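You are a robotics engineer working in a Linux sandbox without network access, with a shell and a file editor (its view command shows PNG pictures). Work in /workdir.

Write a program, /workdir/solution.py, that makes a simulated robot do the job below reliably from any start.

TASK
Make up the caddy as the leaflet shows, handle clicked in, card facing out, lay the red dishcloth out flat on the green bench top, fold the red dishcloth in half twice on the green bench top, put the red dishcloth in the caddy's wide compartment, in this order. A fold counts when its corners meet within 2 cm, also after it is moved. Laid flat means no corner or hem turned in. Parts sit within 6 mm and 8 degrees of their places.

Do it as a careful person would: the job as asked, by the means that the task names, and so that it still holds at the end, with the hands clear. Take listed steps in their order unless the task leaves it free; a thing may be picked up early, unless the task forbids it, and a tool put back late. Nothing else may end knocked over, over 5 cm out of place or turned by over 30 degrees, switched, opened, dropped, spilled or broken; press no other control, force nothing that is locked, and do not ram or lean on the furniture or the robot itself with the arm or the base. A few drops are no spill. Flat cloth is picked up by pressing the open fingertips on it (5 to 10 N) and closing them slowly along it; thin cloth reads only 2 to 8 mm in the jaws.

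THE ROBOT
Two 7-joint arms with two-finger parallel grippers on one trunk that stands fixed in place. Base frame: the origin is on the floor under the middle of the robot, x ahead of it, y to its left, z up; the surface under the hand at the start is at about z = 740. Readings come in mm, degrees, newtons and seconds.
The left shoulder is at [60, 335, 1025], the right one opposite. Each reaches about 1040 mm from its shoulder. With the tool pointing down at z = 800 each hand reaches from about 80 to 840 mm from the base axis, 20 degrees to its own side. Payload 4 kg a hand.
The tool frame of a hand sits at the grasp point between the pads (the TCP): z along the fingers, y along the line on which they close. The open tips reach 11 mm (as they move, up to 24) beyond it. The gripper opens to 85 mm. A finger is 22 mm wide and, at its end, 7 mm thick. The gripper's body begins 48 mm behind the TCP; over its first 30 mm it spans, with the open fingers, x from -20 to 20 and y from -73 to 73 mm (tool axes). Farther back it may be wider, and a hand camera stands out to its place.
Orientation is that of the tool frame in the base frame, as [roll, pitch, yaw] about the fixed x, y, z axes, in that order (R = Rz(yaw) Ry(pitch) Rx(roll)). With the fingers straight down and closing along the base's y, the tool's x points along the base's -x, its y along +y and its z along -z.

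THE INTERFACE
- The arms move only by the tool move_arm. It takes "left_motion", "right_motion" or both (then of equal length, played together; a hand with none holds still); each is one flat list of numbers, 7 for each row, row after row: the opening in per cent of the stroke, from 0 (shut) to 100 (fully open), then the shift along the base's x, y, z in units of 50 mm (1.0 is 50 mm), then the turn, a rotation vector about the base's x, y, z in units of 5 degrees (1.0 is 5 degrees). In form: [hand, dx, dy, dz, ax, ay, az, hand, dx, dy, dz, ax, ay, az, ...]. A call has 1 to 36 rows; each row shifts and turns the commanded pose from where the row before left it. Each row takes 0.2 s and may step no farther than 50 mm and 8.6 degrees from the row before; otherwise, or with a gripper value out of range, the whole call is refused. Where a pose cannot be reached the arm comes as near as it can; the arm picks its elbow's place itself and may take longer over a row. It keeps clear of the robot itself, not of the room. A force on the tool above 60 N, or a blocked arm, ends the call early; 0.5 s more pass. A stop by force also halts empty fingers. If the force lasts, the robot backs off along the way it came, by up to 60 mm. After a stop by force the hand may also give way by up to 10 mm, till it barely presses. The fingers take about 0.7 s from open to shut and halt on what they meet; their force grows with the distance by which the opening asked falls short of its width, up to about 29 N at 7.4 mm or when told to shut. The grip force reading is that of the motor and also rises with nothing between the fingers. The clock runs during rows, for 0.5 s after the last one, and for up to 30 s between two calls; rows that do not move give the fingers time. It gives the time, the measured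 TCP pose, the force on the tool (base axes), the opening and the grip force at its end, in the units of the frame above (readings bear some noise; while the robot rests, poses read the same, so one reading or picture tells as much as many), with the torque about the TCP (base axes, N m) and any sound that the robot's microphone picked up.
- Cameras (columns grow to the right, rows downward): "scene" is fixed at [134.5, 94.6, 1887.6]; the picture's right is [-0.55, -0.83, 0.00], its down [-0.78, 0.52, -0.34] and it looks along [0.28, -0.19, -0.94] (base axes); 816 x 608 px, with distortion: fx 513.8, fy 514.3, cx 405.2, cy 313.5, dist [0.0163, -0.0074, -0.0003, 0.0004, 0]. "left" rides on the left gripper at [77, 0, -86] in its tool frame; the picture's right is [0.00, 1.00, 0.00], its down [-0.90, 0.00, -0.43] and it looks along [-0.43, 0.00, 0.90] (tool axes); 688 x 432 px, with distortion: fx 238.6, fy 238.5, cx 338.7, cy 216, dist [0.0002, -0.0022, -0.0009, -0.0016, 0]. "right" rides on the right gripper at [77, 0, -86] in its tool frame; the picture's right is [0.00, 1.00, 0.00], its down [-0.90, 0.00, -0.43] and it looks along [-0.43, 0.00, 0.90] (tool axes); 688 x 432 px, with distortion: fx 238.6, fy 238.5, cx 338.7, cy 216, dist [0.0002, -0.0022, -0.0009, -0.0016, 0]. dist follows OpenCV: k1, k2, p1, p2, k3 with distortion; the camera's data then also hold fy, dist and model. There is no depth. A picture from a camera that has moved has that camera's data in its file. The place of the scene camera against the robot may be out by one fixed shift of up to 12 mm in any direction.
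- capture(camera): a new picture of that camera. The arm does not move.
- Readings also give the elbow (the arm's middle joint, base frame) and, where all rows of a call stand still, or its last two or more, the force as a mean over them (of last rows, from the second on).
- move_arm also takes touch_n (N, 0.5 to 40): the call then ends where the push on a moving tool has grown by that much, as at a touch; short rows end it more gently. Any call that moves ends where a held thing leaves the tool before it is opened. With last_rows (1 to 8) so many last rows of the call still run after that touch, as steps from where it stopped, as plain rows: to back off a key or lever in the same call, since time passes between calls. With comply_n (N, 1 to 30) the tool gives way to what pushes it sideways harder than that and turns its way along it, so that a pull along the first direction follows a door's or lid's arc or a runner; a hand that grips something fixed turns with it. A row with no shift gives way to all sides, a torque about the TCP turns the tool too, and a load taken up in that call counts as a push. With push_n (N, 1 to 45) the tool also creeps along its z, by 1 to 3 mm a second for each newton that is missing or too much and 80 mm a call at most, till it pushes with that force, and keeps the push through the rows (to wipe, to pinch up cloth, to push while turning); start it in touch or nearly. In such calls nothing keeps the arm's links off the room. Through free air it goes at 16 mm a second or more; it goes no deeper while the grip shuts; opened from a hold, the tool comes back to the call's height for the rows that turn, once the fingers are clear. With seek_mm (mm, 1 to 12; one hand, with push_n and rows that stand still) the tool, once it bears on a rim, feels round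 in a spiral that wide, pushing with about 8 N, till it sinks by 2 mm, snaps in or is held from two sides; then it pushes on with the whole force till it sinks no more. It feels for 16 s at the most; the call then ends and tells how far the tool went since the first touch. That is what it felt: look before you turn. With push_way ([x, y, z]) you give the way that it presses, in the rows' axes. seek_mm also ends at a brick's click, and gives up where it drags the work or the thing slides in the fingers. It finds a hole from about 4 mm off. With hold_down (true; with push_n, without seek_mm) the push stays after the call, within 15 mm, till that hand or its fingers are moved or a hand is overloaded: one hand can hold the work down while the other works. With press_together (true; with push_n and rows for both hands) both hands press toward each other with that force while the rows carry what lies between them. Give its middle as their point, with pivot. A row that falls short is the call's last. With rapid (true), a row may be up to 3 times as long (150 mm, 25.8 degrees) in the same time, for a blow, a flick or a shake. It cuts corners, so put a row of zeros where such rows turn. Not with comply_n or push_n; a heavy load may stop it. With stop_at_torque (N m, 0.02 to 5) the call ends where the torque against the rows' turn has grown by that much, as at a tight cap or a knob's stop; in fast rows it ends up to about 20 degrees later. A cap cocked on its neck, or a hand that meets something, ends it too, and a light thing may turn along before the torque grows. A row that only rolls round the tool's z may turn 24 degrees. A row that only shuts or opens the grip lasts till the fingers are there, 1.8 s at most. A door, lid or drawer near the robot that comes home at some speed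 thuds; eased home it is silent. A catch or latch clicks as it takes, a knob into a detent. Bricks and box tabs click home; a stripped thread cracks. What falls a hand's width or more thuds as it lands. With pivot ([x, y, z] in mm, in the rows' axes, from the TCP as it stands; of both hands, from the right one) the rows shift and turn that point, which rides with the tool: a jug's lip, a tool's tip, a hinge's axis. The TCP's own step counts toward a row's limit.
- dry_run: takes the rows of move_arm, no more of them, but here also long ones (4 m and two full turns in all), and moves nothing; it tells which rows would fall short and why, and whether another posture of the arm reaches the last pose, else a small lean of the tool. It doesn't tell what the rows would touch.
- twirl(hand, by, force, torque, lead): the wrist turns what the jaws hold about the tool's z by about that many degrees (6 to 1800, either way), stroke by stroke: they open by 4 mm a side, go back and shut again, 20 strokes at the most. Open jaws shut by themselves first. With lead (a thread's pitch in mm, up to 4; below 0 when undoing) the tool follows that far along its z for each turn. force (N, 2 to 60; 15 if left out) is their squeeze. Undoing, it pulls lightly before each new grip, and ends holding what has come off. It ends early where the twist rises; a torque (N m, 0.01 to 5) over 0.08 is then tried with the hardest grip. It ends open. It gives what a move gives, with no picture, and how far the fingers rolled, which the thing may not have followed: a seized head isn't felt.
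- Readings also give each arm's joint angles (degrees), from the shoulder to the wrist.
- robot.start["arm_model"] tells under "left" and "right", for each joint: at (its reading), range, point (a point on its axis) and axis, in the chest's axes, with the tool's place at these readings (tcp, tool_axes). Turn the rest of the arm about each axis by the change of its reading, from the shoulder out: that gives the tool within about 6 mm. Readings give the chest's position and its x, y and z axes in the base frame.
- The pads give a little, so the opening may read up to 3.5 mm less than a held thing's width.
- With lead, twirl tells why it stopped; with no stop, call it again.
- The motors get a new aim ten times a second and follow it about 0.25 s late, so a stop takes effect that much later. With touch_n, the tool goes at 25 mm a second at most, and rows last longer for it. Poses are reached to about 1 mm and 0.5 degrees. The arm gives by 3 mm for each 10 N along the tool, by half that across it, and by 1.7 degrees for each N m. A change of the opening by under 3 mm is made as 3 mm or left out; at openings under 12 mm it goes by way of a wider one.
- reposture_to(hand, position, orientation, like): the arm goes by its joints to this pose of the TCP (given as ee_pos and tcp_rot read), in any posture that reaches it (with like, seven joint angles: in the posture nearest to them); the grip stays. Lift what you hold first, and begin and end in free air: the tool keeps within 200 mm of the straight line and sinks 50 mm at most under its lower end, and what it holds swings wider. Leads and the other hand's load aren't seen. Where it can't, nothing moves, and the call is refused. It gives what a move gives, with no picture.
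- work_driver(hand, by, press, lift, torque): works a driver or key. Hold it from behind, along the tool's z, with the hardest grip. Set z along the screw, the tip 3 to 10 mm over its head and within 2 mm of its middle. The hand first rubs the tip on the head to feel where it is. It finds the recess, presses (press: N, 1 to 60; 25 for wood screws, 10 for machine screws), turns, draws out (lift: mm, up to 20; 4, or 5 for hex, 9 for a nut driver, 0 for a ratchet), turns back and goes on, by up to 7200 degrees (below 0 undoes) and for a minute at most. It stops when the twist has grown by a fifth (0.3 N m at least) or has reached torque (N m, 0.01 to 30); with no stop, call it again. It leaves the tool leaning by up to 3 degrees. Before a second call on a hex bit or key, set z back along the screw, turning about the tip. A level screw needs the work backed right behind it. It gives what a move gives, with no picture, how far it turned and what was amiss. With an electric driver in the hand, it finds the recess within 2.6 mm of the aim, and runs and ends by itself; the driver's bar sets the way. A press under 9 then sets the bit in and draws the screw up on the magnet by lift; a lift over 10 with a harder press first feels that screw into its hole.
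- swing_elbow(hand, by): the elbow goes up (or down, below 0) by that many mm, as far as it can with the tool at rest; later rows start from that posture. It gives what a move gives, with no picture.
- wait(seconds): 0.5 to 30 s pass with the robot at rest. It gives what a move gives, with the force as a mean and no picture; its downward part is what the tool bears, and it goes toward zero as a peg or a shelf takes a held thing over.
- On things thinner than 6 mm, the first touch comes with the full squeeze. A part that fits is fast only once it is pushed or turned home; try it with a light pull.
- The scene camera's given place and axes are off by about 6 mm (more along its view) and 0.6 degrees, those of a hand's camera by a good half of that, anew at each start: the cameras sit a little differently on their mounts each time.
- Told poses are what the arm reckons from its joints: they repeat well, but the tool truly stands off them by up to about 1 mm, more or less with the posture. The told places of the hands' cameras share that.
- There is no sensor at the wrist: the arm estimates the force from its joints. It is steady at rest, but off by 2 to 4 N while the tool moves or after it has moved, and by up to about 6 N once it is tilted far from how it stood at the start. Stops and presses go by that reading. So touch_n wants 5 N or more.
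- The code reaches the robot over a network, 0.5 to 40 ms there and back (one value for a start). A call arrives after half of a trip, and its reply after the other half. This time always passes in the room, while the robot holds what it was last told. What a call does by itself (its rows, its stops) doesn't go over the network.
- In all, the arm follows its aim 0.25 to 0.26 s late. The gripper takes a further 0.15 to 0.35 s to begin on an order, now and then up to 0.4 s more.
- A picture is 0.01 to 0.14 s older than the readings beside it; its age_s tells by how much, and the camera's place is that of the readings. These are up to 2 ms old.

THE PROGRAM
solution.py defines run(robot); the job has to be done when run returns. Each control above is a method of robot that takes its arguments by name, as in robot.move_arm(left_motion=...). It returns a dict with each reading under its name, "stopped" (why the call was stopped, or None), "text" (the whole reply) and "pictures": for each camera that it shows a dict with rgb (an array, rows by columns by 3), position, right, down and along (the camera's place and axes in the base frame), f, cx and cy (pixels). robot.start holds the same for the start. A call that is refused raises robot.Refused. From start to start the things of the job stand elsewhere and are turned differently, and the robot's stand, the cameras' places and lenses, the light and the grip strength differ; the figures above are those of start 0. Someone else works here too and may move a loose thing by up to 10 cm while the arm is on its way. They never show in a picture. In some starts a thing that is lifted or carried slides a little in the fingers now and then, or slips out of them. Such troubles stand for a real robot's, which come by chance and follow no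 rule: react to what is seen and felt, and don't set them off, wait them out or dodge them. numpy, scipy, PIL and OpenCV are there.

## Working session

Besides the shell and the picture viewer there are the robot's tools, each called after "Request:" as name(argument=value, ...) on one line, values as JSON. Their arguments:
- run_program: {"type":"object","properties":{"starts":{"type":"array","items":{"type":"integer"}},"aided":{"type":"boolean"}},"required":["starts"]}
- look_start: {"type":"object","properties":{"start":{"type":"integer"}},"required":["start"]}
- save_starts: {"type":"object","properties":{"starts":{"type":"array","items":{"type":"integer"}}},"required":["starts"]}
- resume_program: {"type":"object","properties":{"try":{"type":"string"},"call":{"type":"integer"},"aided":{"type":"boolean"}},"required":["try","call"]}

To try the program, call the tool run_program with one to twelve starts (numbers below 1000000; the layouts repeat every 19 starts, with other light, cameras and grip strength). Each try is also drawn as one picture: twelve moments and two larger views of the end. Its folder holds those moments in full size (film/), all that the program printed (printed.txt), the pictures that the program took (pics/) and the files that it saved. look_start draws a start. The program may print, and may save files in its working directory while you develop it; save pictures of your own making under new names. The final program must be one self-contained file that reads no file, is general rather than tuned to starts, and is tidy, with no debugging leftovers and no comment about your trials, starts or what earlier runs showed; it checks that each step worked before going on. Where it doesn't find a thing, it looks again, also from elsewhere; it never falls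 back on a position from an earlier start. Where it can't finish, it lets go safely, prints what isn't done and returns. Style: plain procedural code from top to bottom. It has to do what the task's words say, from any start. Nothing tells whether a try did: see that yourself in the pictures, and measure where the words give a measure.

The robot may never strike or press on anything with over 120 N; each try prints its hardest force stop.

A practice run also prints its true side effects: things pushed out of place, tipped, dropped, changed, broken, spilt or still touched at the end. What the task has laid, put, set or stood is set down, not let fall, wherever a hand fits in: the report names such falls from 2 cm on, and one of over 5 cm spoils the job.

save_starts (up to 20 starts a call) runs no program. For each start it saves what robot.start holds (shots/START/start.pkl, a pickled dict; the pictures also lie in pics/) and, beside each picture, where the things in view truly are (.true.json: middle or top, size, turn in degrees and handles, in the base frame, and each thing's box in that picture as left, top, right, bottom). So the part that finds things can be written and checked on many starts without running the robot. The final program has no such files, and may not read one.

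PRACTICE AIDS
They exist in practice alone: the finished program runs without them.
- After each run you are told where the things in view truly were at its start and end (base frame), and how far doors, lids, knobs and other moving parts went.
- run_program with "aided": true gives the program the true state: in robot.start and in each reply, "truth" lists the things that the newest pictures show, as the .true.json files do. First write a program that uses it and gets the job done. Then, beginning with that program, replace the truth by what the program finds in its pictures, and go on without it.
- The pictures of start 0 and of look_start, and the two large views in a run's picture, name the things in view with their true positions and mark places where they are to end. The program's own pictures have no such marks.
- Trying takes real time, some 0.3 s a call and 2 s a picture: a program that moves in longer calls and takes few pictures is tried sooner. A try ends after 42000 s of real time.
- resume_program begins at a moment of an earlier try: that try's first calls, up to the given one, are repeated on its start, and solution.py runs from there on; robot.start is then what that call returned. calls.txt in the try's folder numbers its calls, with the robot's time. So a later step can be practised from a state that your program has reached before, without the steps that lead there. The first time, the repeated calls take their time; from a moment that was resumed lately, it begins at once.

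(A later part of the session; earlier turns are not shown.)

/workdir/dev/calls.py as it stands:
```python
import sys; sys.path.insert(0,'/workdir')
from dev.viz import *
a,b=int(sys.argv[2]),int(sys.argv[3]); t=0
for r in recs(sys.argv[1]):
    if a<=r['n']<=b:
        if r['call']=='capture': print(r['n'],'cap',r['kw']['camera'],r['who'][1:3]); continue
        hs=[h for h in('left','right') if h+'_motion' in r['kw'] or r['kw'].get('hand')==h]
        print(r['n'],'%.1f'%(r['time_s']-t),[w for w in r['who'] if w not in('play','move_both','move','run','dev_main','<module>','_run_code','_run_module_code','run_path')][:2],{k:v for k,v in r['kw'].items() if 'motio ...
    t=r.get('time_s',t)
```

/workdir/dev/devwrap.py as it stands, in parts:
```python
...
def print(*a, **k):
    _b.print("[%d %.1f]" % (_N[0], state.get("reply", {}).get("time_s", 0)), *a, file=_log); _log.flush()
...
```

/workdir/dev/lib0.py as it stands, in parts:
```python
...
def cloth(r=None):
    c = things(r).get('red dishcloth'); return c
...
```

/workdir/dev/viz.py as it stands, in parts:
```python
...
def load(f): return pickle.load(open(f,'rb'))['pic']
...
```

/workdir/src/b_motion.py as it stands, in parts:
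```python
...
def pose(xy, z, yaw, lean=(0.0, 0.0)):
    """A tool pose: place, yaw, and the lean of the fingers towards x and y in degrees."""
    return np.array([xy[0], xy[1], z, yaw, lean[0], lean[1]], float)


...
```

View /workdir/pics/a.png

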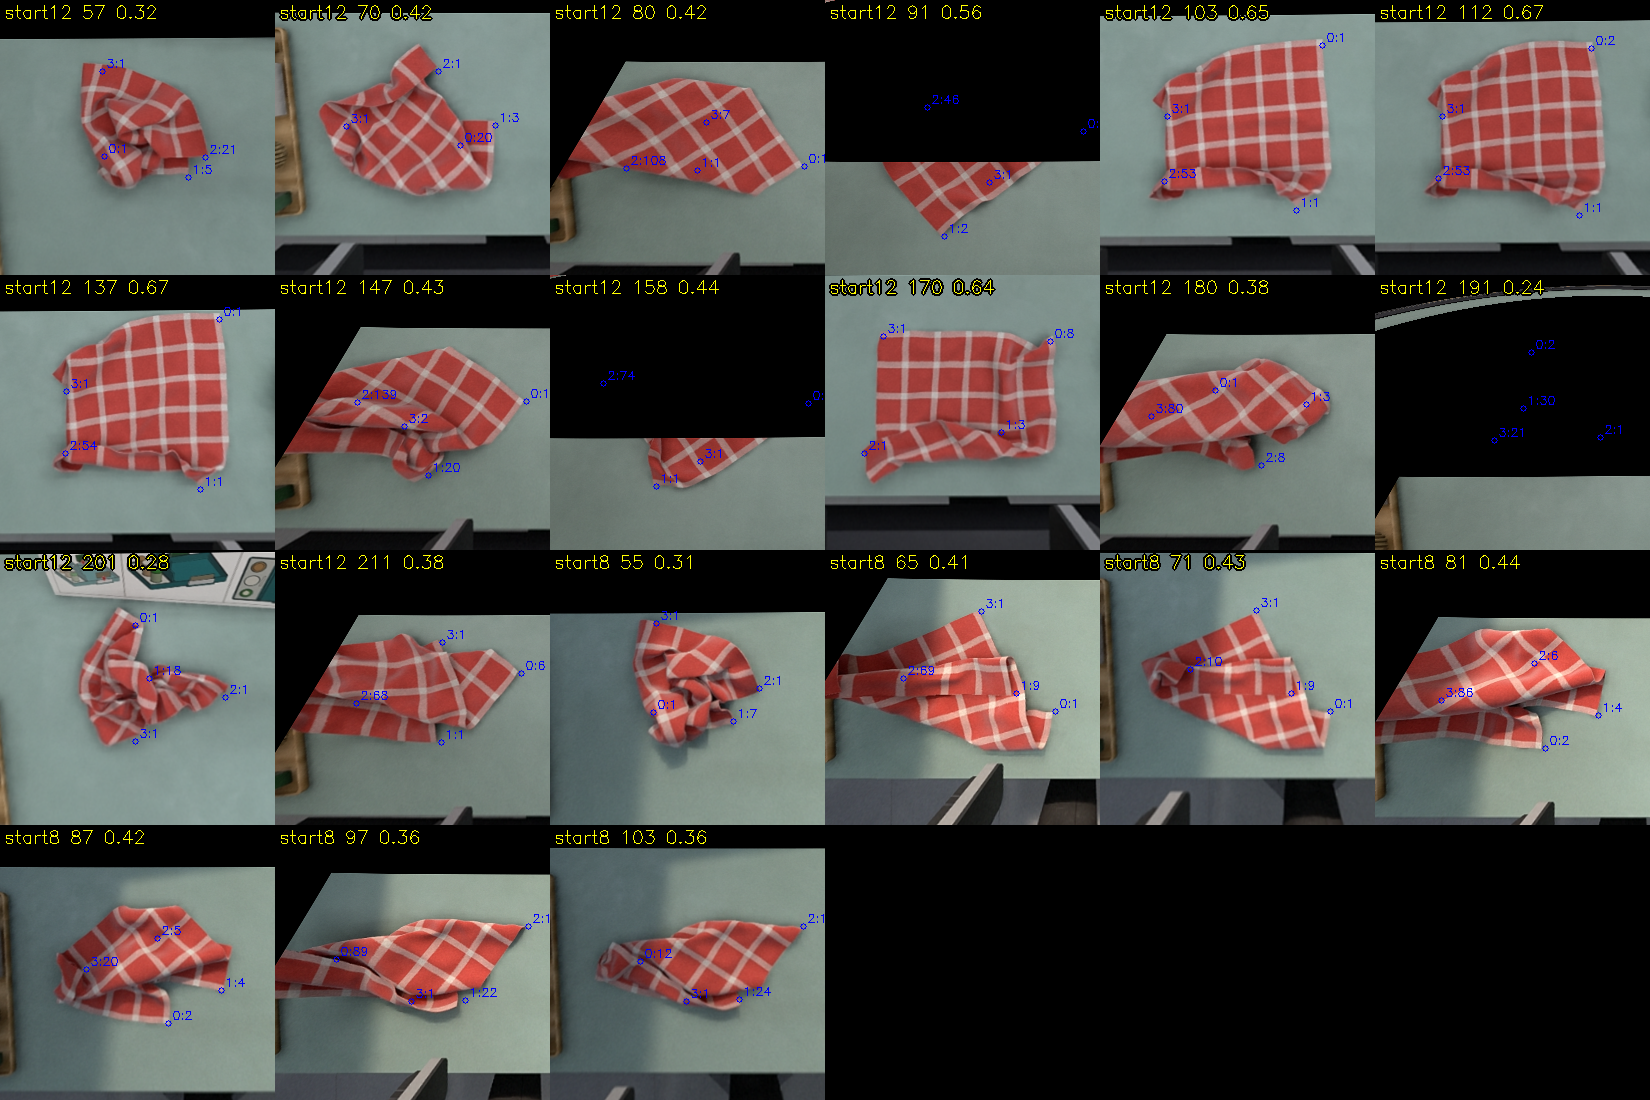

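```bash
cd /workdir
python - <<'E'
import json,glob,pickle,numpy as np
for s in range(19):
    T={}
    for f in glob.glob(f'shots/{s}/pics/*.true.json'):
        d=json.load(open(f)); d=d if isinstance(d,list) else d.get('things',d)
        for t in d: T[t['name']]=t
    if s==0: print(list(T)); print([t for n,t in T.items() if 'leaf' in n])
    b=[t for n,t in T.items() if 'bench' in n][0]; c=b.get('top',b.get('centre'))
    front=c[0]-395
    print(s,front,c[1],[(n[:14],round(t.get('centre',t.get('top'))[0]-front),round(t.get('centre',t.get('top'))[1]-c[1]),t.get('size'),t.get('yaw')) for n,t in T.items() if 'leaf' in n])
E
which gcc cc g++ clang; python -c "import numba" 
```

```text
['teal caddy', 'white caddy insert', 'dish gel bottle', 'scouring powder tub', 'pot brush', 'combo price card', 'green scouring pad', 'teal caddy handle', 'red dishcloth', 'green bench top', "caddy's wide compartment", 'caddy parts tray', 'caddy leaflet', 'yellow t-shirt']
[{'name': 'caddy leaflet', 'centre': [772.0, -89.0, 873.0], 'size': [420.0, 193.0, 265.0], 'yaw': -80.0, 'tilt': 0, 'foot_top_z': [740.0, 1005.0], 'box': [20, 222, 349, 443]}]
0 225.0 -35.0 [('caddy leaflet', 547, -54, [420.0, 193.0, 265.0], -80.0)]
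1 225.0 -35.0 [('caddy leaflet', 514, -11, [420.0, 193.0, 265.0], -105.0)]
2 275.0 65.0 []
3 225.0 65.0 [('caddy leaflet', 548, -27, [420.0, 193.0, 265.0], -102.0)]
4 225.0 65.0 []
5 225.0 65.0 [('caddy leaflet', 518, -48, [420.0, 193.0, 265.0], -107.0)]
6 225.0 65.0 [('caddy leaflet', 469, 59, [420.0, 193.0, 265.0], -89.0)]
7 225.0 65.0 [('caddy leaflet', 591, -38, [420.0, 193.0, 265.0], -95.0)]
8 325.0 115.0 []
9 225.0 65.0 [('caddy leaflet', 575, 10, [420.0, 193.0, 265.0], -103.0)]
10 275.0 65.0 [('caddy leaflet', 570, -50, [420.0, 193.0, 265.0], -92.0)]
11 225.0 115.0 [('caddy leaflet', 481, 47, [420.0, 193.0, 265.0], -95.0)]
12 225.0 165.0 [('caddy leaflet', 559, -73, [420.0, 193.0, 265.0], -94.0)]
13 225.0 65.0 []
14 225.0 65.0 [('caddy leaflet', 564, 25, [420.0, 193.0, 265.0], -75.0)]
15 225.0 65.0 [('caddy leaflet', 540, 8, [420.0, 193.0, 265.0], -94.0)]
16 225.0 -35.0 []
17 225.0 65.0 [('caddy leaflet', 587, -56, [420.0, 193.0, 265.0], -80.0)]
18 225.0 65.0 [('caddy leaflet', 552, -39, [420.0, 193.0, 265.0], -85.0)]which: no gcc in (/usr/local/sbin:/usr/local/bin:/usr/sbin:/usr/bin:/sbin:/bin)
which: no cc in (/usr/local/sbin:/usr/local/bin:/usr/sbin:/usr/bin:/sbin:/bin)
which: no g++ in (/usr/local/sbin:/usr/local/bin:/usr/sbin:/usr/bin:/sbin:/bin)
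which: no clang in (/usr/local/sbin:/usr/local/bin:/usr/sbin:/usr/bin:/sbin:/bin)
Traceback (most recent call last):
  File "<string>", line 1, in <module>
    import numba
ModuleNotFoundError: No module named 'numba'
```

View /workdir/start0/pics/000_scene.png

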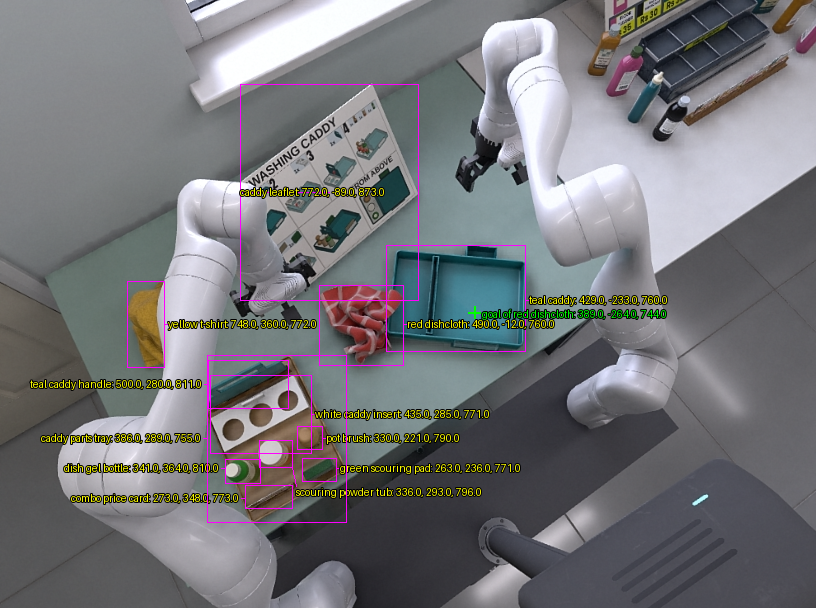

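```bash
cd /workdir; python dev/calls.py runs/024_start12 113 125 | cut -c1-200; python dev/calls.py runs/024_start8 59 64 | cut -c1-200; cat dev/mock.py dev/e18m.py; cat dev/common.py | head -30; grep -l dry_run dev/*.py
```

```text
113 3.8 ['pinch', 'pinch_corner'] {} r n15 [504.6, -27.8, 786.4] w42.0 F[-0.2, 0.3, -0.8] j 
114 1.3 ['pinch', 'pinch_corner'] {'touch_n': 10} r n4 [505.0, -30.5, 767.4] w42.0 F[-0.1, 1.2, 2.0] j 
115 1.1 ['pinch', 'pinch_corner'] {'push_n': 7.0} r n3 [505.6, -30.3, 764.1] w42.0 F[-0.7, -0.4, 2.0] j 
116 2.9 ['slide_fingers', 'pinch'] {'push_n': 7.0} r n12 [507.0, -30.0, 765.9] w1.2 F[0.5, -0.2, 6.7] j 
117 1.1 ['pinch', 'pinch_corner'] {} r n3 [504.6, -30.6, 787.0] w0.9 F[-0.3, 0.7, 0.6] j 
118 3.1 ['travel', 'go_to'] {} l n12 [419.8, 534.7, 999.7] w85.2 F[1.1, 1.9, 2.1] j 
119 3.3 ['travel', 'trail'] {} r n14 [404.7, 262.1, 1164.3] w0.9 F[-1.6, 0.3, -2.0] j 
120 3.3 ['sweep', 'trail'] {} r n14 [402.9, -112.4, 860.4] w0.9 F[-0.3, -0.4, 0.6] j 
121 2.8 ['travel', 'go_to'] {} l n11 [371.3, 222.1, 950.4] w85.2 F[0.9, 0.4, 2.0] j 
122 cap left ['look', 'hold_two_corners']
123 1.1 ['open_out', 'lay_out_flat'] {} r n2 [403.7, -62.4, 799.3] w0.9 F[0.3, -1.6, 0.7] j 
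124 1.5 ['release', 'open_out'] {} r n5 [403.8, -68.1, 803.9] w50.0 F[-1.1, -0.9, 0.9] j 
125 1.3 ['release', 'open_out'] {} r n4 [403.0, -72.9, 890.3] w50.0 F[-1.6, 0.3, 0.0] j 
59 2.9 ['slide_fingers', 'pinch'] {'push_n': 7.0} l n12 [566.7, 36.3, 767.3] w1.2 F[3.6, -0.7, 6.8] j 
60 1.1 ['pinch', 'pinch_corner'] {} l n3 [565.7, 37.0, 788.4] w1.2 F[0.8, 0.9, -3.0] j 
61 1.1 ['travel', 'go_to'] {} r n3 [420.4, -534.6, 999.6] w85.3 F[0.8, -0.2, 2.4] j 
62 2.8 ['travel', 'trail'] {} l n11 [503.8, -101.9, 1164.7] w0.9 F[2.8, -0.4, -1.0] j 
63 3.3 ['sweep', 'trail'] {} l n14 [501.8, 273.9, 860.2] w0.9 F[0.7, -1.8, -1.0] j 
64 3.3 ['travel', 'go_to'] {} r n14 [470.6, -61.5, 949.9] w85.3 F[0.7, -0.4, -0.2] j 
"""kinematic mock: python dev/mock.py START"""
import sys, os, pickle, json, runpy, numpy as np, cv2
sys.path.insert(0, '/workdir')
from scipy.spatial.transform import Rotation as Rot
from dev.viz import project
class Refused(Exception): pass
class Mock:
    Refused = Refused
    def __init__(s, i):
        s.start = pickle.load(open(f'/workdir/shots/{i}/start.pkl', 'rb'))
        T = {}
        for c in ['scene', 'left', 'right']:
            for t in json.load(open(f'/workdir/shots/{i}/pics/000_{c}.true.json'))['things']: T[t['name']] = t
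        s.T = T; s.start['truth'] = list(T.values()); s.t = 0
        s.p = {h: np.array(s.start[h + '_ee_pos']) for h in ('left', 'right')}
        s.R = {h: Rot.from_euler('xyz', s.start[h + '_tcp_rot'], degrees=True).as_matrix() for h in s.p}
        s.w = {h: 85. for h in s.p}; s.yaw = {h: 0. if s.start[h + '_joint angles'][6] * (1 if h == 'left' else -1) > 0 else 360. for h in s.p}
    def reply(s, stopped=None):
        r = dict(stopped=stopped, text='', time_s=s.t, pictures={}, truth=s.start['truth'])
        for h in s.p:
            sh = np.array([60, 335 if h == 'left' else -335, 1025]); d = s.p[h] - sh
            j7 = np.degrees(np.arctan2(d[1], d[0])) + 180 - s.yaw[h]
            r.update({h + '_ee_pos': list(s.p[h]), h + '_tcp_rot': list(Rot.from_matrix(s.R[h]).as_euler('xyz', degrees=True)), h + '_wrist_force': [0, 0, 0], h + '_mean force': [0, 0, 0], h + '_moment': [0, 0, 0], h + '_width': max(s.w[h], 2.5), h + '_grasp_force': 0, h + '_joint angles': [0] * 6 + [j7 * (1 if h == 'left' else -1)]})
        return r
    def move_arm(s, left_motion=None, right_motion=None, **kw):
        for h, m in (('left', left_motion), ('right', right_motion)):
            if m is None: continue
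            m = np.array(m).reshape(-1, 7); k = 3 if kw.get('rapid') else 1
            assert 1 <= len(m) <= 36
            for r in m:
                if not (np.linalg.norm(r[1:4]) <= k + 1e-6 and np.linalg.norm(r[4:]) * 5 <= 8.6 * k and 0 <= r[0] <= 100): raise Refused(str(r))
                s.p[h] = s.p[h] + r[1:4] * 50; s.R[h] = Rot.from_rotvec(r[4:] * 5, degrees=True).as_matrix() @ s.R[h]; s.w[h] = r[0] * .85; s.yaw[h] += r[6] * 5
                if kw.get('touch_n') and s.p[h][2] < 765: s.p[h][2] = 765
            sh = np.array([60, 335 if h == 'left' else -335, 1025]); d = s.p[h] - sh
            st = np.linalg.norm(d - 310 * s.R[h][:, 2]); j7 = np.degrees(np.arctan2(d[1], d[0])) + 180 - s.yaw[h]
            if st > 715 or abs(j7) > 165: print('  WARN', h, s.p[h].round(), 'stretch %.0f j7 %.0f' % (st, j7))
        s.t += len(left_motion or right_motion) / 7 * .2 + .5
        return s.reply()
    def reposture_to(s, hand, position, orientation, like=None):
        s.p[hand] = np.array(position); s.R[hand] = Rot.from_euler("xyz", orientation, degrees=True).as_matrix(); s.yaw[hand] = 180.; return s.reply()
    def wait(s, seconds): s.t += seconds; return s.reply()
    def capture(s, camera):
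        p = dict(s.start['pictures'][camera])
        if camera != 'scene':
            R = s.R[camera]; p.update(position=s.p[camera] + R @ [77, 0, -86], right=R @ [0, 1, 0], down=R @ [-.903, 0, -.43], along=R @ [-.43, 0, .903])
            im = np.zeros((432, 688, 3), np.uint8); im[:] = (130, 160, 150)
            c = np.array(s.T['red dishcloth']['centre']); c[2] = 741
            q = c + np.array([[125, 125, 0], [125, -125, 0], [-125, -125, 0], [-125, 125, 0]]) @ Rot.from_euler('z', 10, degrees=True).as_matrix()
            cv2.fillPoly(im, [project(p, q).astype(np.int32)], (200, 70, 70)); p['rgb'] = im
        return dict(stopped=None, text='', pictures={camera: p}, truth=s.start['truth'])
if __name__ == '__main__':
    os.makedirs('/tmp/mock', exist_ok=True); os.chdir('/tmp/mock'); os.system('rm -f *')
    m = Mock(int(sys.argv[1])); runpy.run_path('/workdir/solution.py')['run'](m)
    print('sim time', m.t); os.system('tail -%s log.txt | cut -c1-200' % (sys.argv[2] if len(sys.argv) > 2 else 12))
_k = [0]
def lies_flat(c): _k[0] += 1; return _k[0] > 4
_ce = clear_edge
def clear_edge(c, way): return _ce(c, way) if _k[0] > 2 else None
def see_cloth(picture, middle, z=742, half=320):
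    mask = np.zeros((641, 641), np.uint8); mask[175:465, 175:465] = 1; o = np.asarray(middle[:2], float) - half
    cs = [{"tip": middle + np.array([a, b]) * 145., "ways": [np.array([-a, 0.]), np.array([0., -b])], "flaw": 3, "inward": unit([-a, -b])} for a in (-1, 1) for b in (-1, 1)]
    if _k[0] == 0: cs = []
    red = np.random.rand(641, 641)
    return {"outline": cv2.findContours(mask, 0, 1)[0][0][:, 0] + o, "mask": mask, "redness": red, "origin": o, "area": 290. ** 2, "middle": np.array(middle[:2]), "corners": cs, "all corners": cs, "whole": True}
```

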